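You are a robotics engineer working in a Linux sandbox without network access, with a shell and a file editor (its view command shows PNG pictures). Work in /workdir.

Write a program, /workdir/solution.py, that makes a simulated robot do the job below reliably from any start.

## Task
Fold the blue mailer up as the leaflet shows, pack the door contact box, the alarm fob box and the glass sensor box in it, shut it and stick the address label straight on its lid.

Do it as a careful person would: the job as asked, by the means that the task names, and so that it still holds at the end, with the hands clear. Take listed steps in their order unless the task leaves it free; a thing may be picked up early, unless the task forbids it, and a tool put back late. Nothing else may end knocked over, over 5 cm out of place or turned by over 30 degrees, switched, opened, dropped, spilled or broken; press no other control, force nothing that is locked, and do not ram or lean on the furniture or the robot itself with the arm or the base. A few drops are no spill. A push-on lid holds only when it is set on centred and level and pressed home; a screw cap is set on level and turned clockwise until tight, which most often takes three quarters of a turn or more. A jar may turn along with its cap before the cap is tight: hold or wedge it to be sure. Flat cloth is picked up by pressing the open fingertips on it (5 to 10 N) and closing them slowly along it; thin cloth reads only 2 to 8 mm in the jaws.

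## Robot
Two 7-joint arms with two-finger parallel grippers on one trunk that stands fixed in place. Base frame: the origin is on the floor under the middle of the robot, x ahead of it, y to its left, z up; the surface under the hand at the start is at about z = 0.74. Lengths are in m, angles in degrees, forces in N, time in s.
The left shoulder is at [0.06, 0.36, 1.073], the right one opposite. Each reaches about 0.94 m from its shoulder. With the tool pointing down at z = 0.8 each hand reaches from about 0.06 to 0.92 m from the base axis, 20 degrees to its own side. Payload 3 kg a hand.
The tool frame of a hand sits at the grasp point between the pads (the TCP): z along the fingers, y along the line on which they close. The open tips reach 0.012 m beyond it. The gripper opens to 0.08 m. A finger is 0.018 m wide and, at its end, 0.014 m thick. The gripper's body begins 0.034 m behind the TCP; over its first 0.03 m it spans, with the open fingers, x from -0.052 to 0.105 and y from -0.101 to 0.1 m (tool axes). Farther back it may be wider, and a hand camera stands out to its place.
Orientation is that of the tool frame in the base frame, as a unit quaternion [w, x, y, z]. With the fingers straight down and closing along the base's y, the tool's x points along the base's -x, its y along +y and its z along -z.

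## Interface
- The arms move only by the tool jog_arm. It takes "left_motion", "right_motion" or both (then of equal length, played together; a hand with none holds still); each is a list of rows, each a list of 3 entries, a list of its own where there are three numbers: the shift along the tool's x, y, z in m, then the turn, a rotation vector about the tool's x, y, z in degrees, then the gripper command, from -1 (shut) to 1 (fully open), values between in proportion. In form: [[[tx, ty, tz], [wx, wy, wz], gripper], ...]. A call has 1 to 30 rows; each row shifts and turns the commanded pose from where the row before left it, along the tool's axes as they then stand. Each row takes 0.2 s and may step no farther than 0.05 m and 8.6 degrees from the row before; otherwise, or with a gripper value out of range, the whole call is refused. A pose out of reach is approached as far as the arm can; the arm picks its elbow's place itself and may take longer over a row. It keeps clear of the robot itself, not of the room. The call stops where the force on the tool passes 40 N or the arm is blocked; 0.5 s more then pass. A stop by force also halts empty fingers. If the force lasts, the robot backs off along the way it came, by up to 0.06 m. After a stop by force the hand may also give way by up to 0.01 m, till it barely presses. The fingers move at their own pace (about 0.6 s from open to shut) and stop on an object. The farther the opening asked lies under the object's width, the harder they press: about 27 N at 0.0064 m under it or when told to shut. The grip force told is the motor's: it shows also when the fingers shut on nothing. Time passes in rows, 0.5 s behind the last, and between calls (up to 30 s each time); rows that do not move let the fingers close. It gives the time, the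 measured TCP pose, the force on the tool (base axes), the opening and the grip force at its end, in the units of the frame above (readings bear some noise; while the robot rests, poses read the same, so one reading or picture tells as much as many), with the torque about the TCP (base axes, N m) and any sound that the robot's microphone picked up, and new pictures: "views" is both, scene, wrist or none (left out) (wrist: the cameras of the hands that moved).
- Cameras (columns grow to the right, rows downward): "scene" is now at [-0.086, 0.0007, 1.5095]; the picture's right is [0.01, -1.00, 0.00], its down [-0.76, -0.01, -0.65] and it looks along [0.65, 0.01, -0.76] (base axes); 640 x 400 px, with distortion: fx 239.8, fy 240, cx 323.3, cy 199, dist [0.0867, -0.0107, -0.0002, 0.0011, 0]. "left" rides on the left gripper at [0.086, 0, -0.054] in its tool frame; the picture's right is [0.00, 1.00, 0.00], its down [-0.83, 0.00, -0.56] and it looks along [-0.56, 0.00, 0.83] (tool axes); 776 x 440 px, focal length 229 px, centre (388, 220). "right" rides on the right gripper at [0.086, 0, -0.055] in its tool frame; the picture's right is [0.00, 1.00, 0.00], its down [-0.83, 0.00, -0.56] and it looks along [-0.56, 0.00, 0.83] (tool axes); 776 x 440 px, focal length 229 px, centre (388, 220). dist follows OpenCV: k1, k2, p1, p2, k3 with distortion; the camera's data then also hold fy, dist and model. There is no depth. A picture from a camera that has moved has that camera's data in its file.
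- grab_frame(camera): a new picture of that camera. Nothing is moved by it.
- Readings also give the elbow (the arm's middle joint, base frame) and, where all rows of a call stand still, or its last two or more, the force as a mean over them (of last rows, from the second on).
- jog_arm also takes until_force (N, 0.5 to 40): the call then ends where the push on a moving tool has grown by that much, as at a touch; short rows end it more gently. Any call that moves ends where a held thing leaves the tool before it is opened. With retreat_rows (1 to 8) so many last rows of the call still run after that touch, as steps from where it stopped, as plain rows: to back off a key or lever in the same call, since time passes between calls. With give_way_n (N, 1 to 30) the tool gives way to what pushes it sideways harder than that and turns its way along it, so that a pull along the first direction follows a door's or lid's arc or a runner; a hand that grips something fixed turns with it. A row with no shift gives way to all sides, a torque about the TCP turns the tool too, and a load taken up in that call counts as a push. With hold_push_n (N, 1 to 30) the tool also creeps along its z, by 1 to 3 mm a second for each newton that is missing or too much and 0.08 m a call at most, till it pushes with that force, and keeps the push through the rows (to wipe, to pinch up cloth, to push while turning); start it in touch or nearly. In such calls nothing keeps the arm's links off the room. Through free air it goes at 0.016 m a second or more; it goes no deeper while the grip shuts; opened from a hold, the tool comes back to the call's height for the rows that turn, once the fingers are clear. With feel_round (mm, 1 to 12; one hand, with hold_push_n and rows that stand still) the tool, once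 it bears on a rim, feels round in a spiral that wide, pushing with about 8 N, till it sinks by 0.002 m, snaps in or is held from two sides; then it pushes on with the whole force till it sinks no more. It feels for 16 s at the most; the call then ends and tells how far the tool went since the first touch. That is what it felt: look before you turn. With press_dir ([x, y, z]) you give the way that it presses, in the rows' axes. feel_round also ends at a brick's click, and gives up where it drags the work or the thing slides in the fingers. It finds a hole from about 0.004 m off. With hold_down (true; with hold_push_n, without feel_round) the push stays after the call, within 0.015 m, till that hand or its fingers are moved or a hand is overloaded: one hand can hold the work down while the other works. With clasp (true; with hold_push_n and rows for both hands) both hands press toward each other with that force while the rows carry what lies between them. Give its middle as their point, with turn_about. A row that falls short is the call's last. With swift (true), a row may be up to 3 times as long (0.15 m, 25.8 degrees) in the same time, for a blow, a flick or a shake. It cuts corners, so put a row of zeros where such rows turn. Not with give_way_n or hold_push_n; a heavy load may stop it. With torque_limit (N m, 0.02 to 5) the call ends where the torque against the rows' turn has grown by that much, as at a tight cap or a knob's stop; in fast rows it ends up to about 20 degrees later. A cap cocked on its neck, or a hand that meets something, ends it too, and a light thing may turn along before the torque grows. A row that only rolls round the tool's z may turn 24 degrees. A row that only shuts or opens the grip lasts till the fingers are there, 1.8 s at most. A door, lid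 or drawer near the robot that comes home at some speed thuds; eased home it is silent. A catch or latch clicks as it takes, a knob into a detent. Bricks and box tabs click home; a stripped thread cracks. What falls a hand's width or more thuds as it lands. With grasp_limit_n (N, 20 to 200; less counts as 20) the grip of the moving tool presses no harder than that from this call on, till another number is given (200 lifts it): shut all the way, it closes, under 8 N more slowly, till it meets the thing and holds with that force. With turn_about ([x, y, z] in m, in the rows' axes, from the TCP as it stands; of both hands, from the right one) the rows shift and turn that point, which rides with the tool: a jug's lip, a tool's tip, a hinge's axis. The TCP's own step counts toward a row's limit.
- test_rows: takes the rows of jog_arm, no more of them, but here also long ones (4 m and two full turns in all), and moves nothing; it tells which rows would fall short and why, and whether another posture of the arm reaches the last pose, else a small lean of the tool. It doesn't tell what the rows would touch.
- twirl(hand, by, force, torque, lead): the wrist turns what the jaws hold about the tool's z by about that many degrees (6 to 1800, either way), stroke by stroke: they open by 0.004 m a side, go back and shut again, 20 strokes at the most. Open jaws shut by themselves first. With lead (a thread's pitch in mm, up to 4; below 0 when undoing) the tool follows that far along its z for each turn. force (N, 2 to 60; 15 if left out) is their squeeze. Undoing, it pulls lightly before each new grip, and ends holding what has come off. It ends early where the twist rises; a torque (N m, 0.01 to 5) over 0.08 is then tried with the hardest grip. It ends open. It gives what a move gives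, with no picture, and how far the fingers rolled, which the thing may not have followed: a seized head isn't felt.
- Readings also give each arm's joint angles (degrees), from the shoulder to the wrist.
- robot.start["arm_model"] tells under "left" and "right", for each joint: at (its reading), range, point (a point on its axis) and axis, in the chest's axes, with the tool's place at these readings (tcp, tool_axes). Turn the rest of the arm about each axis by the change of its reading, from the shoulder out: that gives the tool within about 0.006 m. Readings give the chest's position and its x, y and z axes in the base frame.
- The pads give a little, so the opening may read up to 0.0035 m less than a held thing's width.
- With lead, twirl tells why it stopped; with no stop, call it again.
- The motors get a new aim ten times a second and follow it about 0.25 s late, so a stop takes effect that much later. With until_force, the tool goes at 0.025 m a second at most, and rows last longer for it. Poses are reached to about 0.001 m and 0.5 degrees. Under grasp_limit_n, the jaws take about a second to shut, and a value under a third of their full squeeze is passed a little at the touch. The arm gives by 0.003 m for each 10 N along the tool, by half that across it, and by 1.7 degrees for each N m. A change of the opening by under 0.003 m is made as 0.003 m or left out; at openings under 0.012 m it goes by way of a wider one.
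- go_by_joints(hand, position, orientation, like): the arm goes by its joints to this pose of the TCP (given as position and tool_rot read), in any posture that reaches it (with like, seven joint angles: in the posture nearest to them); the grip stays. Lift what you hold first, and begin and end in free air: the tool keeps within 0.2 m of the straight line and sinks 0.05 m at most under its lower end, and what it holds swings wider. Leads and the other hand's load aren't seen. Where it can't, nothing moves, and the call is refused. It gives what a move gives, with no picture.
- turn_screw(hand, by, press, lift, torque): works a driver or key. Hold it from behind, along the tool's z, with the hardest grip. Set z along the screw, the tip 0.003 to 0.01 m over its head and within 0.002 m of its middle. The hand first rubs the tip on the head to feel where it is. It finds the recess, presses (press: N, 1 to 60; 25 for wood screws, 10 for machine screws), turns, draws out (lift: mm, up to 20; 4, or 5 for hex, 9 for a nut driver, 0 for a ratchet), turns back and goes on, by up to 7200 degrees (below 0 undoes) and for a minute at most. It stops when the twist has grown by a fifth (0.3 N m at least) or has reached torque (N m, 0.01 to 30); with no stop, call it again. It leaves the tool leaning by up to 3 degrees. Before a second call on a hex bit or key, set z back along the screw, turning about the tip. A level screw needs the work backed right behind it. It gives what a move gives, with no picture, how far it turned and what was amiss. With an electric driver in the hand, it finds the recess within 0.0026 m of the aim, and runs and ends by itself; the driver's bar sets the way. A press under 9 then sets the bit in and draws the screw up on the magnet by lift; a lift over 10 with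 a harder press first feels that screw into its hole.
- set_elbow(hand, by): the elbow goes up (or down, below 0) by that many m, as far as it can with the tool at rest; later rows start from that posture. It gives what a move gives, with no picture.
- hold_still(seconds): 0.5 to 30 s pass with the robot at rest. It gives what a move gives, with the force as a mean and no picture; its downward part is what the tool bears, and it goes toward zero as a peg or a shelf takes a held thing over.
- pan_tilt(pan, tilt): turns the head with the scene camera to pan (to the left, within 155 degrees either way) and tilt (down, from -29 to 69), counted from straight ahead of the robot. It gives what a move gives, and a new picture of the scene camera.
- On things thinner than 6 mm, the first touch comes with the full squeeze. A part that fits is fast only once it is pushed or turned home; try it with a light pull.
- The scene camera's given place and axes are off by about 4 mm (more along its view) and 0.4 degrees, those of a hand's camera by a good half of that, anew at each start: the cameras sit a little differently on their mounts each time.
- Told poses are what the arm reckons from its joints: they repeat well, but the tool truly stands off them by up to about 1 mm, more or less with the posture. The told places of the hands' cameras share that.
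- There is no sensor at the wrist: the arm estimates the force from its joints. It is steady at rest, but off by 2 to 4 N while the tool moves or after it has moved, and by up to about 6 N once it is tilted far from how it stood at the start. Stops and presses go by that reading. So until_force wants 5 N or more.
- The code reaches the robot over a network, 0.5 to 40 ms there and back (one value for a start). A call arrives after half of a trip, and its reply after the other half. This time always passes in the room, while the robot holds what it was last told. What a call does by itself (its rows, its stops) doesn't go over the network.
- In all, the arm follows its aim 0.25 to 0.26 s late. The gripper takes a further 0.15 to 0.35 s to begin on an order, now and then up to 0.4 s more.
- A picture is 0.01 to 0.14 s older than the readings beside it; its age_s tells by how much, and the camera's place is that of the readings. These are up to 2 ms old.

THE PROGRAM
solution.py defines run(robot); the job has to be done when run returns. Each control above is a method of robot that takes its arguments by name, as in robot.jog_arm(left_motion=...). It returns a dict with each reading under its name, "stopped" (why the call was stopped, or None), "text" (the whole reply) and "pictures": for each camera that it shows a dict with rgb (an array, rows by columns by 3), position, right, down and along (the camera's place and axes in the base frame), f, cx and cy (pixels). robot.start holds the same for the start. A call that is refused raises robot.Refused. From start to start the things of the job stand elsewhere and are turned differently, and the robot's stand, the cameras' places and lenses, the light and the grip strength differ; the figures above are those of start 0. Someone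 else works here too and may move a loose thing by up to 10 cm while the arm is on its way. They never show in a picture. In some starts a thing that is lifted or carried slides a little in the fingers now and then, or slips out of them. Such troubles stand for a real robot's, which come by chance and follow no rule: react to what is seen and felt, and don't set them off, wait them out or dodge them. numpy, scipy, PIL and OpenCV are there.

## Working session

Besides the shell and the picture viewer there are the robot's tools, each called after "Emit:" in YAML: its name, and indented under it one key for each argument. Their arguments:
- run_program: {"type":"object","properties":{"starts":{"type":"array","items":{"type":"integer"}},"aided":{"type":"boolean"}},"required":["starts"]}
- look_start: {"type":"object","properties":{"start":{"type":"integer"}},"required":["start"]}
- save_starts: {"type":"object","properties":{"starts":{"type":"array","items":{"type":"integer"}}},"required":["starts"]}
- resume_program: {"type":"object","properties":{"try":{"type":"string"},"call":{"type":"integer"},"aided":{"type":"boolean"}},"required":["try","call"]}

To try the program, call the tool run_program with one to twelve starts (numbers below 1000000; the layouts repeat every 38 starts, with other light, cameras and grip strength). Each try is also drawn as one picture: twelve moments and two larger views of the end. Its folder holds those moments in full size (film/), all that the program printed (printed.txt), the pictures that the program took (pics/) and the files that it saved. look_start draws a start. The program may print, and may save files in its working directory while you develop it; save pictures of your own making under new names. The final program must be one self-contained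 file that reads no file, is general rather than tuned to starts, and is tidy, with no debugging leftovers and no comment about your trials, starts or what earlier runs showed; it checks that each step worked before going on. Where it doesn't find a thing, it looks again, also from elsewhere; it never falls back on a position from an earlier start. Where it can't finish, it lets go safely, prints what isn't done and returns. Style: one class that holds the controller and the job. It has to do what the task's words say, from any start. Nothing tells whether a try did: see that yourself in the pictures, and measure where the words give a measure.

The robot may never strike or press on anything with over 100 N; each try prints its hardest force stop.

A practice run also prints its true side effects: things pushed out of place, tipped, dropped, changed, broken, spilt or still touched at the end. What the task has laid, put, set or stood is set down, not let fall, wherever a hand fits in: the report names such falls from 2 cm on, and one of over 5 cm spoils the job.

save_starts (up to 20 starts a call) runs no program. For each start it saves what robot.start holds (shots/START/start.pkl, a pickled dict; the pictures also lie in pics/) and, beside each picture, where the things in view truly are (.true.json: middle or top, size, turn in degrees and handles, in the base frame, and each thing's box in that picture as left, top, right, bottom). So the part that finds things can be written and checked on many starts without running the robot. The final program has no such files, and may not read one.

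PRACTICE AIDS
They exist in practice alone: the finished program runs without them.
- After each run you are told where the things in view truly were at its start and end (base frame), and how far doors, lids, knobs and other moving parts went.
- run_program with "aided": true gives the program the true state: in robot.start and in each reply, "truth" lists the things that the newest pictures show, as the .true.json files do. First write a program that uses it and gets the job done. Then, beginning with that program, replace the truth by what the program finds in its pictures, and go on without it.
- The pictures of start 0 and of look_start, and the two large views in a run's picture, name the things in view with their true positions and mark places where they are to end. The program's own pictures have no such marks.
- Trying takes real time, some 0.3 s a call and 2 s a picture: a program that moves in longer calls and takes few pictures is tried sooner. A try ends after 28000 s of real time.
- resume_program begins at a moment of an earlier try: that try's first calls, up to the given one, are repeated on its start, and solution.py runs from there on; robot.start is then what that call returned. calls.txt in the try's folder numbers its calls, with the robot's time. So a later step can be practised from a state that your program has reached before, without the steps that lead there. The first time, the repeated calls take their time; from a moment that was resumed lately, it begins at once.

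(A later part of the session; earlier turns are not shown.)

Emit:
run_program:
  starts: [1076,1086,1084,1085,1088,1090,1097,1075]
  aided: true

```text
start 1076: the program ran to its end; ended at 1212 s after 501 calls; force stops 1, the hardest at 40 N; side effects: none; picture: runs/079_start1076/film.png
truly, at the start (base frame, m): blue mailer middle [0.468, -0.073, 0.741], turned -90.0 degrees; door contact box middle [0.514, 0.309, 0.753], turned 4.0 degrees; blue mailer inside top [0.472, -0.073, 0.743], turned -90.0 degrees; alarm fob box middle [0.505, 0.387, 0.752], turned 7.0 degrees; glass sensor box middle [0.496, 0.464, 0.753], turned 10.0 degrees; address label middle [0.395, -0.405, 0.815], turned -70.0 degrees; blue mailer left inner wall middle [0.469, 0.133, 0.741], turned to 0.0 degrees (shut 90.0, open 0.0); blue mailer back wall middle [0.563, -0.074, 0.741], turned to -0.0 degrees (shut 90.0, open 0.0); yellow pick tray middle [0.505, 0.387, 0.746], turned 7.0 degrees; blue mailer front wall middle [0.374, -0.073, 0.741], turned to 0.0 degrees (shut 90.0, open 0.0); blue mailer right outer wall middle [0.468, -0.202, 0.741], turned to -0.0 degrees (shut 90.0, open 0.0); blue mailer left wall top middle [0.469, 0.094, 0.741], turned to 0.0 degrees (shut 90.0, open 0.0); blue mailer left outer wall middle [0.468, 0.056, 0.741], turned to -0.0 degrees (shut 90.0, open 0.0); blue mailer right back ear middle [0.561, -0.19, 0.741], turned to 0.0 degrees (shut 90.0, open 0.0); blue mailer left back ear middle [0.562, 0.043, 0.741], turned to 0.0 degrees (shut 90.0, open 0.0); blue mailer right front ear middle [0.375, -0.19, 0.741], turned to -0.0 degrees (shut 90.0, open 0.0)
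truly, at the end (base frame, m): address label middle [0.468, 0.08, 0.812], turned -91.0 degrees; blue mailer left wall top middle [0.467, 0.171, 0.813], turned to 79.5 degrees (shut 90.0, open 0.0); blue mailer right wall top middle [0.467, -0.009, 0.813], turned to 79.7 degrees (shut 90.0, open 0.0); blue mailer left lid wing middle [0.469, 0.163, 0.784], turned to 89.2 degrees (shut 90.0, open 0.0); blue mailer right lid wing middle [0.469, -0.001, 0.784], turned to 89.2 degrees (shut 90.0, open 0.0); blue mailer left outer wall middle [0.467, 0.174, 0.777], turned to 89.7 degrees (shut 90.0, open 0.0); blue mailer left inner wall middle [0.467, 0.167, 0.779], turned to 99.8 degrees (shut 90.0, open 0.0); blue mailer right outer wall middle [0.467, -0.013, 0.777], turned to 89.7 degrees (shut 90.0, open 0.0); blue mailer right inner wall middle [0.467, -0.006, 0.779], turned to 99.6 degrees (shut 90.0, open 0.0); blue mailer lid middle [0.468, 0.081, 0.81], turned to 91.5 degrees (shut 90.0, open 0.0); blue mailer back wall middle [0.526, 0.081, 0.777], turned to 90.8 degrees (shut 90.0, open 0.0); blue mailer front wall middle [0.408, 0.081, 0.777], turned to 89.4 degrees (shut 90.0, open 0.0); yellow pick tray middle [0.505, 0.389, 0.746], turned 7.0 degrees; label feeder middle [0.43, -0.391, 0.777], turned -70.0 degrees
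truly, parts that move: blue mailer left inner wall turns from 90 (shut) to 0 (open) degrees: 0 at the start, 0 to 126.3 on the way, 99.8 at the end; blue mailer back wall turns from 90 (shut) to 0 (open) degrees: -0 at the start, -0 to 91.1 on the way, 90.8 at the end; blue mailer front wall turns from 90 (shut) to 0 (open) degrees: 0 at the start, 0 to 146.4 on the way, 89.4 at the end; blue mailer right outer wall turns from 90 (shut) to 0 (open) degrees: -0 at the start, -3.8 to 90.4 on the way, 89.7 at the end; blue mailer left wall top turns from 90 (shut) to 0 (open) degrees: 0 at the start, 0 to 84.8 on the way, 79.5 at the end; blue mailer left outer wall turns from 90 (shut) to 0 (open) degrees: -0 at the start, -0.1 to 90.6 on the way, 89.7 at the end; blue mailer right back ear turns from 90 (shut) to 0 (open) degrees: 0 at the start, -24 to 153 on the way, 89.5 at the end; blue mailer left back ear turns from 90 (shut) to 0 (open) degrees: 0 at the start, -24 to 154.8 on the way, 89.5 at the end

start 1086: the program ran to its end; ended at 1127 s after 480 calls; force stops 1, the hardest at 40 N; side effects: none; picture: runs/079_start1086/film.png
truly, at the start (base frame, m): blue mailer middle [0.437, -0.011, 0.741], turned -77.0 degrees; door contact box middle [0.52, 0.393, 0.753], turned 82.0 degrees; blue mailer inside top [0.441, -0.01, 0.743], turned -77.0 degrees; alarm fob box middle [0.443, 0.4, 0.752], turned 85.0 degrees; glass sensor box middle [0.365, 0.407, 0.753], turned 88.0 degrees; address label middle [0.416, -0.355, 0.815], turned -107.0 degrees; yellow pick tray middle [0.443, 0.4, 0.746], turned 85.0 degrees; blue mailer right lid wing middle [0.645, -0.073, 0.741], turned to 0.0 degrees (shut 90.0, open 0.0); mailer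 leaflet middle [0.87, 0.096, 0.873], turned -83.0 degrees; blue mailer tuck flap middle [0.706, 0.054, 0.741], turned to -0.0 degrees (shut 90.0, open 0.0); blue mailer lid middle [0.62, 0.033, 0.741], turned to -0.0 degrees (shut 90.0, open 0.0); blue mailer left inner wall middle [0.389, 0.19, 0.741], turned to 0.0 degrees (shut 90.0, open 0.0); blue mailer left wall top middle [0.398, 0.153, 0.741], turned to 0.0 degrees (shut 90.0, open 0.0); blue mailer right back ear middle [0.555, -0.102, 0.741], turned to 0.0 degrees (shut 90.0, open 0.0); blue mailer back wall middle [0.529, 0.011, 0.741], turned to -0.0 degrees (shut 90.0, open 0.0); blue mailer left back ear middle [0.501, 0.124, 0.741], turned to 0.0 degrees (shut 90.0, open 0.0)
truly, at the end (base frame, m): address label middle [0.475, 0.1, 0.812], turned -92.0 degrees; blue mailer left wall top middle [0.474, 0.194, 0.812], turned to 93.7 degrees (shut 90.0, open 0.0); blue mailer right wall top middle [0.471, 0.014, 0.813], turned to 78.7 degrees (shut 90.0, open 0.0); blue mailer left lid wing middle [0.476, 0.187, 0.784], turned to 89.2 degrees (shut 90.0, open 0.0); blue mailer right lid wing middle [0.473, 0.022, 0.784], turned to 89.2 degrees (shut 90.0, open 0.0); blue mailer left outer wall middle [0.474, 0.198, 0.777], turned to 89.6 degrees (shut 90.0, open 0.0); blue mailer right inner wall middle [0.471, 0.018, 0.779], turned to 100.6 degrees (shut 90.0, open 0.0); blue mailer right outer wall middle [0.471, 0.011, 0.777], turned to 89.7 degrees (shut 90.0, open 0.0); blue mailer left inner wall middle [0.474, 0.191, 0.777], turned to 85.7 degrees (shut 90.0, open 0.0); blue mailer lid middle [0.473, 0.104, 0.81], turned to 91.4 degrees (shut 90.0, open 0.0); blue mailer back wall middle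 [0.531, 0.103, 0.777], turned to 90.8 degrees (shut 90.0, open 0.0); blue mailer front wall middle [0.413, 0.105, 0.777], turned to 89.4 degrees (shut 90.0, open 0.0); yellow pick tray middle [0.443, 0.4, 0.746], turned 85.0 degrees; label feeder middle [0.452, -0.366, 0.777], turned -107.0 degrees; orange t-shirt middle [0.761, 0.469, 0.785], its own corners (two of the hem, then the upper outer ends) [[0.805, 0.568, 0.742], [0.785, 0.535, 0.741], [0.721, 0.565, 0.77], [0.736, 0.566, 0.744]], the middle of its top edge [0.739, 0.41, 0.818], 12% lying open
truly, parts that move: blue mailer right lid wing turns from 90 (shut) to 0 (open) degrees: 0 at the start, 0 to 159.2 on the way, 89.2 at the end; blue mailer tuck flap turns from 90 (shut) to 0 (open) degrees: -0 at the start, -0 to 121.8 on the way, 88.2 at the end; blue mailer lid turns from 90 (shut) to 0 (open) degrees: -0 at the start, -68.8 to 91.5 on the way, 91.4 at the end; blue mailer left inner wall turns from 90 (shut) to 0 (open) degrees: 0 at the start, 0 to 124.8 on the way, 85.7 at the end; blue mailer left wall top turns from 90 (shut) to 0 (open) degrees: 0 at the start, 0 to 94.3 on the way, 93.7 at the end; blue mailer right back ear turns from 90 (shut) to 0 (open) degrees: 0 at the start, -29.7 to 155.3 on the way, 89.5 at the end; blue mailer back wall turns from 90 (shut) to 0 (open) degrees: -0 at the start, -0 to 90.9 on the way, 90.8 at the end; blue mailer left back ear turns from 90 (shut) to 0 (open) degrees: 0 at the start, -29.7 to 159.5 on the way, 89.5 at the end

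start 1084: the program ran to its end; ended at 505 s after 195 calls; force stops 0; side effects: post box front is still touched; picture: runs/079_start1084/film.png
truly, at the start (base frame, m): blue mailer middle [0.535, 0.03, 0.741], turned -110.0 degrees; door contact box middle [0.527, 0.359, 0.753], turned 14.0 degrees; blue mailer inside top [0.539, 0.029, 0.743], turned -110.0 degrees; alarm fob box middle [0.504, 0.434, 0.752], turned 17.0 degrees; glass sensor box middle [0.481, 0.508, 0.753], turned 20.0 degrees; address label middle [0.562, -0.26, 0.815], turned -107.0 degrees; yellow pick tray middle [0.504, 0.434, 0.746], turned 17.0 degrees; blue mailer right back ear middle [0.584, -0.111, 0.741], turned to 0.0 degrees (shut 90.0, open 0.0); blue mailer left front ear middle [0.487, 0.171, 0.741], turned to -0.0 degrees (shut 90.0, open 0.0); label feeder middle [0.598, -0.271, 0.777], turned -107.0 degrees; blue mailer right lid wing middle [0.675, -0.135, 0.741], turned to 0.0 degrees (shut 90.0, open 0.0); blue mailer back wall middle [0.625, -0.002, 0.741], turned to -0.0 degrees (shut 90.0, open 0.0); blue mailer right outer wall middle [0.492, -0.091, 0.741], turned to -0.0 degrees (shut 90.0, open 0.0); blue mailer right wall top middle [0.479, -0.128, 0.741], turned to 0.0 degrees (shut 90.0, open 0.0); blue mailer lid middle [0.712, -0.033, 0.741], turned to -0.0 degrees (shut 90.0, open 0.0); blue mailer right inner wall middle [0.466, -0.164, 0.741], turned to 0.0 degrees (shut 90.0, open 0.0)
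truly, at the end (base frame, m): blue mailer middle [0.511, 0.256, 0.997], turned -90.0 degrees; door contact box middle [0.527, 0.359, 0.753], turned 14.0 degrees; blue mailer inside top [0.515, 0.256, 0.996], turned -90.0 degrees; alarm fob box middle [0.504, 0.434, 0.752], turned 17.0 degrees; glass sensor box middle [0.481, 0.508, 0.753], turned 20.0 degrees; address label middle [0.562, -0.26, 0.815], turned -107.0 degrees; blue mailer front wall middle [0.488, 0.284, 1.055], turned to 89.7 degrees (shut 90.0, open 0.0); blue mailer left front ear middle [0.508, 0.358, 1.001], turned to 89.5 degrees (shut 90.0, open 0.0); blue mailer right inner wall middle [0.511, 0.07, 1.086], turned to 0.1 degrees (shut 90.0, open 0.0); blue mailer left inner wall middle [0.535, 0.346, 0.986], turned to 100.6 degrees (shut 90.0, open 0.0); blue mailer left outer wall middle [0.534, 0.352, 0.981], turned to 89.7 degrees (shut 90.0, open 0.0); blue mailer right wall top middle [0.511, 0.105, 1.069], turned to -0.1 degrees (shut 90.0, open 0.0); blue mailer left wall top middle [0.557, 0.361, 1.008], turned to 78.7 degrees (shut 90.0, open 0.0); blue mailer right outer wall middle [0.511, 0.14, 1.053], turned to 0.0 degrees (shut 90.0, open 0.0); blue mailer back wall middle [0.58, 0.251, 0.987], turned to 88.3 degrees (shut 90.0, open 0.0); blue mailer right front ear middle [0.482, 0.182, 1.108], turned to -15.2 degrees (shut 90.0, open 0.0)
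truly, parts that move: blue mailer right back ear turns from 90 (shut) to 0 (open) degrees: 0 at the start, -27.9 to 0.4 on the way, -10.1 at the end; blue mailer left front ear turns from 90 (shut) to 0 (open) degrees: -0 at the start, -36.6 to 163.9 on the way, 89.5 at the end; blue mailer right lid wing turns from 90 (shut) to 0 (open) degrees: 0 at the start, 0 to 0.3 on the way, 0.3 at the end; blue mailer back wall turns from 90 (shut) to 0 (open) degrees: -0 at the start, -0 to 90.2 on the way, 88.3 at the end; blue mailer right outer wall turns from 90 (shut) to 0 (open) degrees: -0 at the start, -2.4 to 1.1 on the way, 0 at the end; blue mailer right wall top turns from 90 (shut) to 0 (open) degrees: 0 at the start, -0.2 to 0.6 on the way, -0.1 at the end; blue mailer lid turns from 90 (shut) to 0 (open) degrees: -0 at the start, -63.1 to 5.8 on the way, -19.6 at the end; blue mailer right inner wall turns from 90 (shut) to 0 (open) degrees: 0 at the start, 0 to 1.1 on the way, 0.1 at the end

start 1085: the program ran to its end; ended at 115 s after 47 calls; force stops 0; side effects: post box front is still touched; post box right inner is still touched; picture: runs/079_start1085/film.png
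truly, at the start (base frame, m): blue mailer middle [0.37, -0.011, 0.741], turned -80.0 degrees; door contact box middle [0.486, 0.494, 0.753], turned 133.0 degrees; blue mailer inside top [0.374, -0.01, 0.743], turned -80.0 degrees; alarm fob box middle [0.432, 0.438, 0.752], turned 136.0 degrees; glass sensor box middle [0.379, 0.381, 0.753], turned 140.0 degrees; address label middle [0.465, -0.321, 0.815], turned -116.0 degrees; blue mailer back wall middle [0.463, 0.006, 0.741], turned to -0.0 degrees (shut 90.0, open 0.0); blue mailer right back ear middle [0.483, -0.109, 0.741], turned to 0.0 degrees (shut 90.0, open 0.0); blue mailer lid middle [0.555, 0.023, 0.741], turned to -0.0 degrees (shut 90.0, open 0.0); blue mailer right lid wing middle [0.574, -0.084, 0.741], turned to 0.0 degrees (shut 90.0, open 0.0); blue mailer right outer wall middle [0.393, -0.138, 0.741], turned to -0.0 degrees (shut 90.0, open 0.0); blue mailer right wall top middle [0.4, -0.176, 0.741], turned to 0.0 degrees (shut 90.0, open 0.0); yellow pick tray middle [0.432, 0.438, 0.746], turned 136.0 degrees; blue mailer left back ear middle [0.441, 0.12, 0.741], turned to 0.0 degrees (shut 90.0, open 0.0); blue mailer left lid wing middle [0.535, 0.129, 0.741], turned to 0.0 degrees (shut 90.0, open 0.0); blue mailer tuck flap middle [0.642, 0.039, 0.741], turned to -0.0 degrees (shut 90.0, open 0.0)
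truly, at the end (base frame, m): blue mailer middle [0.489, 0.079, 0.978], turned -90.0 degrees; door contact box middle [0.486, 0.494, 0.753], turned 133.0 degrees; blue mailer inside top [0.493, 0.078, 0.976], turned -90.0 degrees; alarm fob box middle [0.432, 0.438, 0.752], turned 136.0 degrees; glass sensor box middle [0.379, 0.381, 0.753], turned 140.0 degrees; address label middle [0.465, -0.321, 0.815], turned -116.0 degrees; blue mailer front wall middle [0.461, 0.112, 1.05], turned to 56.7 degrees (shut 90.0, open 0.0); blue mailer right inner wall middle [0.467, -0.112, 1.045], turned to -5.0 degrees (shut 90.0, open 0.0); blue mailer left front ear middle [0.453, 0.217, 1.003], turned to -17.1 degrees (shut 90.0, open 0.0); blue mailer right wall top middle [0.477, -0.076, 1.039], turned to -5.6 degrees (shut 90.0, open 0.0); blue mailer right outer wall middle [0.484, -0.039, 1.028], turned to -12.0 degrees (shut 90.0, open 0.0); blue mailer left outer wall middle [0.489, 0.196, 0.924], turned to 0.4 degrees (shut 90.0, open 0.0); blue mailer right front ear middle [0.453, 0.008, 1.099], turned to -17.1 degrees (shut 90.0, open 0.0); blue mailer right back ear middle [0.55, -0.056, 0.963], turned to 0.0 degrees (shut 90.0, open 0.0); blue mailer left inner wall middle [0.489, 0.267, 0.892], turned to -0.0 degrees (shut 90.0, open 0.0); blue mailer back wall middle [0.55, 0.049, 0.913], turned to 0.5 degrees (shut 90.0, open 0.0)
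truly, parts that move: blue mailer back wall turns from 90 (shut) to 0 (open) degrees: -0 at the start, -0 to 0.5 on the way, 0.5 at the end; blue mailer right back ear turns from 90 (shut) to 0 (open) degrees: 0 at the start, 0 to 0 on the way, 0 at the end; blue mailer lid turns from 90 (shut) to 0 (open) degrees: -0 at the start, -0 to -0 on the way, 0 at the end; blue mailer right lid wing turns from 90 (shut) to 0 (open) degrees: 0 at the start, 0 to 0 on the way, 0 at the end; blue mailer right outer wall turns from 90 (shut) to 0 (open) degrees: -0 at the start, -12 to -0 on the way, -12 at the end; blue mailer right wall top turns from 90 (shut) to 0 (open) degrees: 0 at the start, -5.6 to 0 on the way, -5.6 at the end; blue mailer left back ear turns from 90 (shut) to 0 (open) degrees: 0 at the start, 0 to 0.4 on the way, 0.4 at the end; blue mailer left lid wing turns from 90 (shut) to 0 (open) degrees: 0 at the start, 0 to 0 on the way, 0 at the end

start 1088: the program ran to its end; ended at 1315 s after 550 calls; force stops 3, the hardest at 40 N; side effects: none; picture: runs/079_start1088/film.png
truly, at the start (base frame, m): blue mailer middle [0.391, 0.045, 0.741], turned -113.0 degrees; door contact box middle [0.44, 0.562, 0.753], turned -155.0 degrees; blue mailer inside top [0.395, 0.043, 0.743], turned -113.0 degrees; alarm fob box middle [0.477, 0.494, 0.752], turned -152.0 degrees; glass sensor box middle [0.514, 0.425, 0.753], turned -148.0 degrees; address label middle [0.465, -0.282, 0.815], turned -75.0 degrees; yellow pick tray middle [0.477, 0.494, 0.746], turned -152.0 degrees; blue mailer back wall middle [0.478, 0.008, 0.741], turned to -0.0 degrees (shut 90.0, open 0.0); blue mailer front wall middle [0.304, 0.081, 0.741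], turned to 0.0 degrees (shut 90.0, open 0.0); blue mailer left outer wall middle [0.44, 0.164, 0.741], turned to -0.0 degrees (shut 90.0, open 0.0); blue mailer left back ear middle [0.521, 0.116, 0.741], turned to 0.0 degrees (shut 90.0, open 0.0); blue mailer right outer wall middle [0.341, -0.075, 0.741], turned to -0.0 degrees (shut 90.0, open 0.0); blue mailer right back ear middle [0.432, -0.099, 0.741], turned to 0.0 degrees (shut 90.0, open 0.0); blue mailer left inner wall middle [0.47, 0.235, 0.741], turned to 0.0 degrees (shut 90.0, open 0.0); blue mailer left front ear middle [0.349, 0.188, 0.741], turned to -0.0 degrees (shut 90.0, open 0.0); blue mailer left wall top middle [0.455, 0.2, 0.741], turned to 0.0 degrees (shut 90.0, open 0.0)
truly, at the end (base frame, m): address label middle [0.463, 0.182, 0.812], turned -91.0 degrees; blue mailer left wall top middle [0.464, 0.273, 0.812], turned to 93.2 degrees (shut 90.0, open 0.0); blue mailer right wall top middle [0.465, 0.093, 0.813], turned to 79.1 degrees (shut 90.0, open 0.0); blue mailer left lid wing middle [0.466, 0.265, 0.784], turned to 89.2 degrees (shut 90.0, open 0.0); blue mailer right lid wing middle [0.466, 0.1, 0.784], turned to 89.2 degrees (shut 90.0, open 0.0); blue mailer left outer wall middle [0.464, 0.276, 0.777], turned to 89.6 degrees (shut 90.0, open 0.0); blue mailer right outer wall middle [0.465, 0.089, 0.777], turned to 89.7 degrees (shut 90.0, open 0.0); blue mailer right inner wall middle [0.465, 0.096, 0.779], turned to 100.2 degrees (shut 90.0, open 0.0); blue mailer left inner wall middle [0.465, 0.269, 0.777], turned to 86.3 degrees (shut 90.0, open 0.0); blue mailer lid middle [0.465, 0.183, 0.81], turned to 91.4 degrees (shut 90.0, open 0.0); blue mailer back wall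 middle [0.523, 0.183, 0.777], turned to 90.9 degrees (shut 90.0, open 0.0); blue mailer front wall middle [0.405, 0.183, 0.777], turned to 89.4 degrees (shut 90.0, open 0.0); yellow pick tray middle [0.477, 0.495, 0.746], turned -152.0 degrees; label feeder middle [0.501, -0.272, 0.777], turned -75.0 degrees
truly, parts that move: blue mailer back wall turns from 90 (shut) to 0 (open) degrees: -0 at the start, -0.1 to 91 on the way, 90.9 at the end; blue mailer front wall turns from 90 (shut) to 0 (open) degrees: 0 at the start, 0 to 149 on the way, 89.4 at the end; blue mailer left outer wall turns from 90 (shut) to 0 (open) degrees: -0 at the start, -0.8 to 91.1 on the way, 89.6 at the end; blue mailer left back ear turns from 90 (shut) to 0 (open) degrees: 0 at the start, -24 to 155.8 on the way, 89.5 at the end; blue mailer right outer wall turns from 90 (shut) to 0 (open) degrees: -0 at the start, -2.1 to 90.4 on the way, 89.7 at the end; blue mailer right back ear turns from 90 (shut) to 0 (open) degrees: 0 at the start, -24 to 154.2 on the way, 89.5 at the end; blue mailer left inner wall turns from 90 (shut) to 0 (open) degrees: 0 at the start, 0 to 124.8 on the way, 86.3 at the end; blue mailer left front ear turns from 90 (shut) to 0 (open) degrees: -0 at the start, -35.1 to 165 on the way, 89.6 at the end

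start 1090: the program ran to its end; ended at 1237 s after 512 calls; force stops 1, the hardest at 41 N; side effects: none; picture: runs/079_start1090/film.png
truly, at the start (base frame, m): blue mailer middle [0.452, 0.01, 0.741], turned -133.0 degrees; door contact box middle [0.549, 0.334, 0.753], turned 68.0 degrees; blue mailer inside top [0.454, 0.007, 0.743], turned -133.0 degrees; alarm fob box middle [0.475, 0.359, 0.752], turned 71.0 degrees; glass sensor box middle [0.401, 0.383, 0.753], turned 75.0 degrees; address label middle [0.515, -0.412, 0.815], turned -66.0 degrees; yellow pick tray middle [0.475, 0.359, 0.746], turned 71.0 degrees; blue mailer left front ear middle [0.463, 0.159, 0.741], turned to -0.0 degrees (shut 90.0, open 0.0); blue mailer right outer wall middle [0.363, -0.084, 0.741], turned to -0.0 degrees (shut 90.0, open 0.0); blue mailer right wall top middle [0.337, -0.112, 0.741], turned to 0.0 degrees (shut 90.0, open 0.0); blue mailer right back ear middle [0.44, -0.139, 0.741], turned to 0.0 degrees (shut 90.0, open 0.0); blue mailer right front ear middle [0.304, -0.011, 0.741], turned to -0.0 degrees (shut 90.0, open 0.0); blue mailer back wall middle [0.521, -0.055, 0.741], turned to -0.0 degrees (shut 90.0, open 0.0); blue mailer front wall middle [0.383, 0.074, 0.741], turned to 0.0 degrees (shut 90.0, open 0.0); blue mailer right inner wall middle [0.31, -0.14, 0.741], turned to 0.0 degrees (shut 90.0, open 0.0); blue mailer left inner wall middle [0.593, 0.16, 0.741], turned to 0.0 degrees (shut 90.0, open 0.0)
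truly, at the end (base frame, m): address label middle [0.463, 0.046, 0.812], turned -91.0 degrees; blue mailer right wall top middle [0.465, -0.044, 0.813], turned to 79.1 degrees (shut 90.0, open 0.0); blue mailer left wall top middle [0.464, 0.136, 0.812], turned to 93.2 degrees (shut 90.0, open 0.0); blue mailer left lid wing middle [0.466, 0.128, 0.784], turned to 89.2 degrees (shut 90.0, open 0.0); blue mailer right lid wing middle [0.466, -0.036, 0.784], turned to 89.2 degrees (shut 90.0, open 0.0); blue mailer left outer wall middle [0.464, 0.14, 0.777], turned to 89.6 degrees (shut 90.0, open 0.0); blue mailer right outer wall middle [0.465, -0.047, 0.777], turned to 89.7 degrees (shut 90.0, open 0.0); blue mailer right inner wall middle [0.465, -0.04, 0.779], turned to 100.2 degrees (shut 90.0, open 0.0); blue mailer left inner wall middle [0.464, 0.132, 0.777], turned to 86.2 degrees (shut 90.0, open 0.0); blue mailer lid middle [0.465, 0.046, 0.81], turned to 91.5 degrees (shut 90.0, open 0.0); blue mailer front wall middle [0.405, 0.046, 0.777], turned to 89.4 degrees (shut 90.0, open 0.0); blue mailer back wall middle [0.523, 0.046, 0.777], turned to 90.8 degrees (shut 90.0, open 0.0); yellow pick tray middle [0.475, 0.359, 0.746], turned 71.0 degrees; label feeder middle [0.55, -0.397, 0.777], turned -66.0 degrees
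truly, parts that move: blue mailer left front ear turns from 90 (shut) to 0 (open) degrees: -0 at the start, -27.9 to 162.9 on the way, 89.6 at the end; blue mailer right outer wall turns from 90 (shut) to 0 (open) degrees: -0 at the start, -3.5 to 90.4 on the way, 89.7 at the end; blue mailer right wall top turns from 90 (shut) to 0 (open) degrees: 0 at the start, -0.2 to 91.6 on the way, 79.1 at the end; blue mailer right back ear turns from 90 (shut) to 0 (open) degrees: 0 at the start, -27.8 to 152.5 on the way, 89.5 at the end; blue mailer right front ear turns from 90 (shut) to 0 (open) degrees: -0 at the start, -27.9 to 150.7 on the way, 89.5 at the end; blue mailer back wall turns from 90 (shut) to 0 (open) degrees: -0 at the start, -0 to 91.1 on the way, 90.8 at the end; blue mailer front wall turns from 90 (shut) to 0 (open) degrees: 0 at the start, 0 to 147 on the way, 89.4 at the end; blue mailer right inner wall turns from 90 (shut) to 0 (open) degrees: 0 at the start, 0 to 129.7 on the way, 100.2 at the end

start 1097: the program ran to its end; ended at 533 s after 205 calls; force stops 0; side effects: post box front is still touched; post box does not stay where it was left; picture: runs/079_start1097/film.png
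truly, at the start (base frame, m): blue mailer middle [0.545, 0.042, 0.741], turned -57.0 degrees; door contact box middle [0.686, 0.409, 0.753], turned 75.0 degrees; blue mailer inside top [0.548, 0.044, 0.743], turned -57.0 degrees; alarm fob box middle [0.61, 0.425, 0.752], turned 78.0 degrees; glass sensor box middle [0.534, 0.441, 0.753], turned 81.0 degrees; address label middle [0.618, -0.263, 0.815], turned -104.0 degrees; blue mailer front wall middle [0.465, -0.01, 0.741], turned to 0.0 degrees (shut 90.0, open 0.0); yellow pick tray middle [0.61, 0.425, 0.746], turned 78.0 degrees; blue mailer right front ear middle [0.53, -0.107, 0.741], turned to -0.0 degrees (shut 90.0, open 0.0); blue mailer left front ear middle [0.403, 0.089, 0.741], turned to -0.0 degrees (shut 90.0, open 0.0); blue mailer left inner wall middle [0.432, 0.215, 0.741], turned to 0.0 degrees (shut 90.0, open 0.0); blue mailer right outer wall middle [0.615, -0.067, 0.741], turned to -0.0 degrees (shut 90.0, open 0.0); blue mailer left outer wall middle [0.474, 0.15, 0.741], turned to -0.0 degrees (shut 90.0, open 0.0); blue mailer left wall top middle [0.453, 0.182, 0.741], turned to 0.0 degrees (shut 90.0, open 0.0); blue mailer left back ear middle [0.559, 0.19, 0.741], turned to 0.0 degrees (shut 90.0, open 0.0); blue mailer right wall top middle [0.636, -0.099, 0.741], turned to 0.0 degrees (shut 90.0, open 0.0)
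truly, at the end (base frame, m): blue mailer middle [0.514, 0.182, 0.997], turned -90.0 degrees; door contact box middle [0.686, 0.409, 0.753], turned 75.0 degrees; blue mailer inside top [0.519, 0.181, 0.996], turned -90.0 degrees; alarm fob box middle [0.61, 0.425, 0.752], turned 78.0 degrees; glass sensor box middle [0.534, 0.441, 0.753], turned 81.0 degrees; address label middle [0.618, -0.263, 0.815], turned -104.0 degrees; blue mailer front wall middle [0.488, 0.209, 1.054], turned to 89.5 degrees (shut 90.0, open 0.0); blue mailer left front ear middle [0.509, 0.283, 1.001], turned to 89.5 degrees (shut 90.0, open 0.0); blue mailer right inner wall middle [0.514, -0.005, 1.086], turned to 0.1 degrees (shut 90.0, open 0.0); blue mailer left inner wall middle [0.537, 0.272, 0.987], turned to 100.3 degrees (shut 90.0, open 0.0); blue mailer left outer wall middle [0.536, 0.278, 0.983], turned to 89.7 degrees (shut 90.0, open 0.0); blue mailer right wall top middle [0.514, 0.03, 1.069], turned to -0.1 degrees (shut 90.0, open 0.0); blue mailer left wall top middle [0.558, 0.288, 1.01], turned to 79.0 degrees (shut 90.0, open 0.0); blue mailer right outer wall middle [0.514, 0.065, 1.052], turned to 0.0 degrees (shut 90.0, open 0.0); blue mailer back wall middle [0.584, 0.178, 0.99], turned to 88.4 degrees (shut 90.0, open 0.0); blue mailer right front ear middle [0.483, 0.105, 1.106], turned to -12.1 degrees (shut 90.0, open 0.0)
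truly, parts that move: blue mailer front wall turns from 90 (shut) to 0 (open) degrees: 0 at the start, 0 to 147.2 on the way, 89.5 at the end; blue mailer right front ear turns from 90 (shut) to 0 (open) degrees: -0 at the start, -27.9 to -0 on the way, -12.1 at the end; blue mailer left front ear turns from 90 (shut) to 0 (open) degrees: -0 at the start, -27.9 to 161.9 on the way, 89.5 at the end; blue mailer left inner wall turns from 90 (shut) to 0 (open) degrees: 0 at the start, 0 to 124.5 on the way, 100.3 at the end; blue mailer right outer wall turns from 90 (shut) to 0 (open) degrees: -0 at the start, -2.5 to 0.9 on the way, 0 at the end; blue mailer left outer wall turns from 90 (shut) to 0 (open) degrees: -0 at the start, -0.3 to 90.4 on the way, 89.7 at the end; blue mailer left wall top turns from 90 (shut) to 0 (open) degrees: 0 at the start, -0.2 to 89.3 on the way, 79 at the end; blue mailer left back ear turns from 90 (shut) to 0 (open) degrees: 0 at the start, -26.1 to 156.1 on the way, 89.5 at the end

start 1075: the program ran to its end; ended at 190 s after 70 calls; force stops 0; side effects: post box front is still touched; post box right inner is still touched; picture: runs/079_start1075/film.png
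truly, at the start (base frame, m): blue mailer middle [0.558, -0.083, 0.741], turned -122.0 degrees; door contact box middle [0.723, 0.266, 0.753], turned 3.0 degrees; blue mailer inside top [0.561, -0.085, 0.743], turned -122.0 degrees; alarm fob box middle [0.714, 0.343, 0.752], turned 7.0 degrees; glass sensor box middle [0.705, 0.421, 0.753], turned 10.0 degrees; address label middle [0.581, -0.433, 0.815], turned -87.0 degrees; blue mailer back wall middle [0.638, -0.133, 0.741], turned to -0.0 degrees (shut 90.0, open 0.0); blue mailer lid middle [0.717, -0.182, 0.741], turned to -0.0 degrees (shut 90.0, open 0.0); blue mailer right back ear middle [0.575, -0.231, 0.741], turned to 0.0 degrees (shut 90.0, open 0.0); blue mailer right lid wing middle [0.659, -0.274, 0.741], turned to 0.0 degrees (shut 90.0, open 0.0); yellow pick tray middle [0.714, 0.343, 0.746], turned 7.0 degrees; blue mailer left lid wing middle [0.774, -0.09, 0.741], turned to 0.0 degrees (shut 90.0, open 0.0); blue mailer left back ear middle [0.698, -0.033, 0.741], turned to 0.0 degrees (shut 90.0, open 0.0); blue mailer tuck flap middle [0.793, -0.229, 0.741], turned to -0.0 degrees (shut 90.0, open 0.0); blue mailer right outer wall middle [0.49, -0.192, 0.741], turned to -0.0 degrees (shut 90.0, open 0.0); blue mailer left outer wall middle [0.626, 0.027, 0.741], turned to -0.0 degrees (shut 90.0, open 0.0)
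truly, at the end (base frame, m): blue mailer middle [0.564, 0.027, 0.979], turned -90.0 degrees; door contact box middle [0.723, 0.266, 0.753], turned 3.0 degrees; blue mailer inside top [0.568, 0.026, 0.977], turned -90.0 degrees; alarm fob box middle [0.714, 0.343, 0.752], turned 7.0 degrees; glass sensor box middle [0.705, 0.421, 0.753], turned 10.0 degrees; address label middle [0.581, -0.433, 0.815], turned -87.0 degrees; blue mailer front wall middle [0.536, 0.06, 1.05], turned to 57.1 degrees (shut 90.0, open 0.0); blue mailer right inner wall middle [0.542, -0.164, 1.045], turned to -5.9 degrees (shut 90.0, open 0.0); blue mailer left front ear middle [0.53, 0.165, 1.003], turned to -13.7 degrees (shut 90.0, open 0.0); blue mailer right wall top middle [0.554, -0.128, 1.04], turned to -6.5 degrees (shut 90.0, open 0.0); blue mailer right outer wall middle [0.559, -0.091, 1.028], turned to -10.8 degrees (shut 90.0, open 0.0); blue mailer left outer wall middle [0.564, 0.145, 0.925], turned to 0.3 degrees (shut 90.0, open 0.0); blue mailer right front ear middle [0.53, -0.045, 1.099], turned to -13.7 degrees (shut 90.0, open 0.0); blue mailer left wall top middle [0.564, 0.18, 0.909], turned to 0.0 degrees (shut 90.0, open 0.0); blue mailer right back ear middle [0.625, -0.108, 0.963], turned to 0.1 degrees (shut 90.0, open 0.0); blue mailer left inner wall middle [0.564, 0.215, 0.894], turned to 0.0 degrees (shut 90.0, open 0.0)
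truly, parts that move: blue mailer back wall turns from 90 (shut) to 0 (open) degrees: -0 at the start, -0 to 0.4 on the way, 0.4 at the end; blue mailer lid turns from 90 (shut) to 0 (open) degrees: -0 at the start, -0 to -0 on the way, -0 at the end; blue mailer right back ear turns from 90 (shut) to 0 (open) degrees: 0 at the start, 0 to 0.1 on the way, 0.1 at the end; blue mailer right lid wing turns from 90 (shut) to 0 (open) degrees: 0 at the start, 0 to 0 on the way, 0 at the end; blue mailer left lid wing turns from 90 (shut) to 0 (open) degrees: 0 at the start, 0 to 0 on the way, 0 at the end; blue mailer left back ear turns from 90 (shut) to 0 (open) degrees: 0 at the start, 0 to 0.4 on the way, 0.4 at the end; blue mailer tuck flap turns from 90 (shut) to 0 (open) degrees: -0 at the start, -0 to -0 on the way, -0 at the end; blue mailer right outer wall turns from 90 (shut) to 0 (open) degrees: -0 at the start, -11.8 to -0 on the way, -10.8 at the end
```

```bash
cd /workdir && ls && cat lg.sh && for s in 1084 1085 1097 1075; do echo == $s; ./lg.sh 079 $s 2000 | grep -B6 '^!\|TROUBLE' | head -40; done
```

```text
__pycache__
aid.py
arm.py
crop.py
dev.py
drv_all.py
e1.py
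e2.py
e3.py
e4.py
e5.py
e73.py
e74.py
e75.py
ed.py
edges.pkl
fmap.py
geo.py
jl.py
lay.py
lg.sh
lib.py
m0.png
m1.png
meas.py
model.py
mont.py
off.py
ortho.py
pics
pv.py
runs
shots
sim.py
sol.py
sol_070.py
sol_071.py
sol_072.py
sol_076.py
sol_old.py
solution.py
stages.py
start0
state
summ.py
t1.py
t10.py
t11.py
t12.py
t13.py
t14.py
t15.py
t16.py
t17.py
t18.py
t19.py
t2.py
t20.py
t21.py
t22.py
t23.py
t24.py
t25.py
t26.py
t27.py
t28.py
t29.py
t3.py
t30.py
t31.py
t32.py
t4.py
t5.py
t6.py
t7.py
t8.py
t9.py
tmp.png
v.png
#!/bin/bash
# lg.sh run start [lines]
sed -E 's/^L (fold|shut|pack|label|None)? ?//; s/Could not (fold the crease )?/!/; s/ at this try//; s/\(the readings.*//; s/the force on the tool passed its limit/F/; s/[rl]\.tip[+-]\/(tab|Ri|Li) -?[0-9]+,? ?//g; s/^   >> /> /' runs/$1_start$2/log.txt | grep -v '^door\|^end' | tail -${3:-99} | cut -c1-210
== 1084
carry:782 c178 [] M[1.5 2.5 0.3] l[39.3 -59.5 43.8] f[1 -2 0] w12
carry:783 c179 [] M[0.6 0.5 0.3] l[39.3 -59.5 43.9] f[0 -2 0] w2 r[-150.2 1 300.4] f[1 2 1] w79
carry:790 c180 [] M[154.8 -10.8 0.3] l[39 -59.9 46.1] f[0 -1 0] w2 r[-304.8 -16 300.4] f[0 1 2] w79
carry:792 c181 [F90] M[1 -16.4 0] l[39 -59.7 45] f[-1 0 1] w40
carry:793 c182 [] M[61 31.6 0] l[99.6 -75.3 213.9] f[1 0 -1] w40 r[-304.8 -16 300.3] f[1 1 3] w79
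park:552 c183 [] M[88 -66.4 0] l[149.5 0.5 298.7] f[-1 -2 -2] w78 r[-150.1 0.1 300.4] f[-1 -1 0] w79
!back ear+: the mailer is not in sight
at c187 [] M[88 -64.4 0] r[150.1 0.1 300.4] f[1 -1 0] w79 l[-149.5 0.5 298.7] f[1 -2 -2] w78
   ~  l[10,-22,-13,146,23,59,-106] r[24,-4,15,131,32,41,-73]
fold:815 c188 [] M[87 9.6 0] r[151.2 -69.8 250.5] f[-1 2 0] w79 l[-148.8 -69.9 248.7] f[0 0 -1] w78
park:552 c191 [] M[87 -56.4 0] r[150.4 0.3 299.2] f[1 -1 1] w79 l[-149.7 0.1 299.3] f[0 -1 -2] w78
fold:815 c192 [] M[86 19.6 0] r[151.1 -69.8 249.3] f[0 1 1] w79 l[-149.8 -70.1 249.2] f[-1 0 -1] w78
park:552 c195 [] M[86 -44.4 0] r[150.6 0 299.5] f[-1 0 1] w79 l[-149.7 -0.2 299.6] f[-1 -1 -1] w78
TROUBLE the mailer is not in sight [106, 7, 815, 743, 730, 48, 709]
== 1085
carry:782 c34 [] M[0.3 -0.4 0.5] l[38.9 -59.8 43.9] f[-1 -1 0] w12 r[-154.6 33.4 299.7] f[1 0 2] w80
carry:783 c35 [F88] M[0.3 -0.4 -0.5] l[39.1 -59.7 44] f[-1 -1 0] w2
carry:790 c36 [] M[11.4 15.6 9.5] l[39.1 -60.5 46] f[-1 -1 0] w2 r[-157.4 74.7 299.7] f[1 -1 2] w80
carry:792 c37 [F90] M[1 -15.6 0] l[39.1 -60.3 45] f[-1 0 0] w40
carry:793 c38 [F70] M[61 13.4 0] l[99.5 -76.6 213.7] f[-1 -1 0] w40 r[-157.4 74.6 299.7] f[0 1 3] w80
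park:552 c39 [Ro-12 Rt-6 Ri-5 F57] M[79 -133.6 0] l[149.8 74.4 299.3] f[0 0 -2] w78 r[-157.3 74.7 299.9] f[0 1 2] w80
!back: the mailer is not in sight
at c43 [] M[79 -133.6 0] l[149.8 74.4 299.3] f[0 0 -2] w78
   ~  l[20,-24,2,150,32,49,-88] r[24,-22,-4,148,29,54,-97]
TROUBLE the mailer is not in sight [106, 7, 812, 743, 730, 48, 709]
== 1097
carry:782 c188 [] M[0.6 1.5 -0] l[39.7 -60.9 44.2] f[0 0 0] w13
carry:783 c189 [] M[0.6 0.5 -0] l[39.7 -60.9 44.3] f[0 0 0] w2
carry:790 c190 [] M[74.6 19.5 -0] l[39.4 -61.2 45.7] f[-1 0 -1] w2 r[-223.2 19.5 298.9] f[-1 0 -1] w79
carry:792 c191 [F90 L-19] M[-0 -16.1 0] l[39.4 -60.9 45.3] f[-1 0 -1] w40 r[-223.3 19.5 298.9] f[-1 0 -1] w79
carry:793 c192 [] M[60 31.9 0] l[99.7 -75.9 213.9] f[-2 0 -1] w40 r[-223.3 19.6 298.8] f[-1 1 -1] w79
park:552 c193 [] M[88 -66.1 0] l[149.9 -0.1 299] f[-2 0 -1] w79 r[-148.3 0.6 298.2] f[-1 0 0] w79
!back ear+: the mailer is not in sight
at c197 [] M[88 -66.1 0] r[148.3 0.6 298.2] f[1 0 0] w79 l[-149.9 -0.1 299] f[2 0 -1] w79
   ~  l[19,-23,-12,147,25,54,-96] r[18,-11,14,138,35,45,-82]
fold:815 c198 [] M[87 6.9 0] r[148 -69.2 249] f[1 1 -1] w79 l[-149.3 -69.6 248.5] f[2 0 0] w79
park:552 c201 [] M[87 -60.1 0] r[150.7 0.3 299.5] f[-1 0 -1] w79 l[-149.8 0.6 299.6] f[0 0 -2] w79
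fold:815 c202 [] M[86 13.9 0] r[149.7 -69.7 249.7] f[0 0 -1] w79 l[-149.2 -69.1 248.5] f[0 1 0] w79
park:552 c205 [] M[87 -51.1 0] r[149.9 0.4 299.6] f[1 0 -2] w79 l[-150 0.5 298.8] f[1 -1 -1] w79
TROUBLE the mailer is not in sight [106, 7, 815, 743, 730, 48, 709]
== 1075
carry:782 c56 [] M[-0.1 1 0.3] l[39.6 -61.7 43.4] f[0 -1 0] w12
carry:783 c57 [F86] M[-0.3 -0.4 0.3] l[39.6 -61.7 43.5] f[0 -1 0] w3
carry:790 c58 [] M[32.5 63.8 -37.7] l[39.3 -61.9 45] f[1 1 -1] w3 r[-155.1 -30 299] f[1 1 -1] w80
carry:792 c59 [] M[-2 -17.8 0] l[39.3 -61.3 44.1] f[1 2 -1] w40
carry:793 c60 [F74] M[58 18.2 0] l[99.3 -77.5 212.8] f[-1 0 -1] w40
park:552 c61 [Ro-12 Rt-6 Ri-6 F58] M[77 -59.8 0] l[149.1 0.1 298.5] f[2 0 -1] w78 r[-150.2 -0.7 299.1] f[0 -1 0] w80
!back: the mailer is not in sight
at c66 [] M[77 -58.8 0] l[149.2 -0 298.4] f[2 1 -2] w78 r[-150.5 -0 299.4] f[0 0 0] w80
   ~  l[22,-8,2,135,31,47,-86] r[22,-14,-10,140,28,52,-94]
TROUBLE the mailer is not in sight [106, 7, 812, 743, 730, 48, 709]
```

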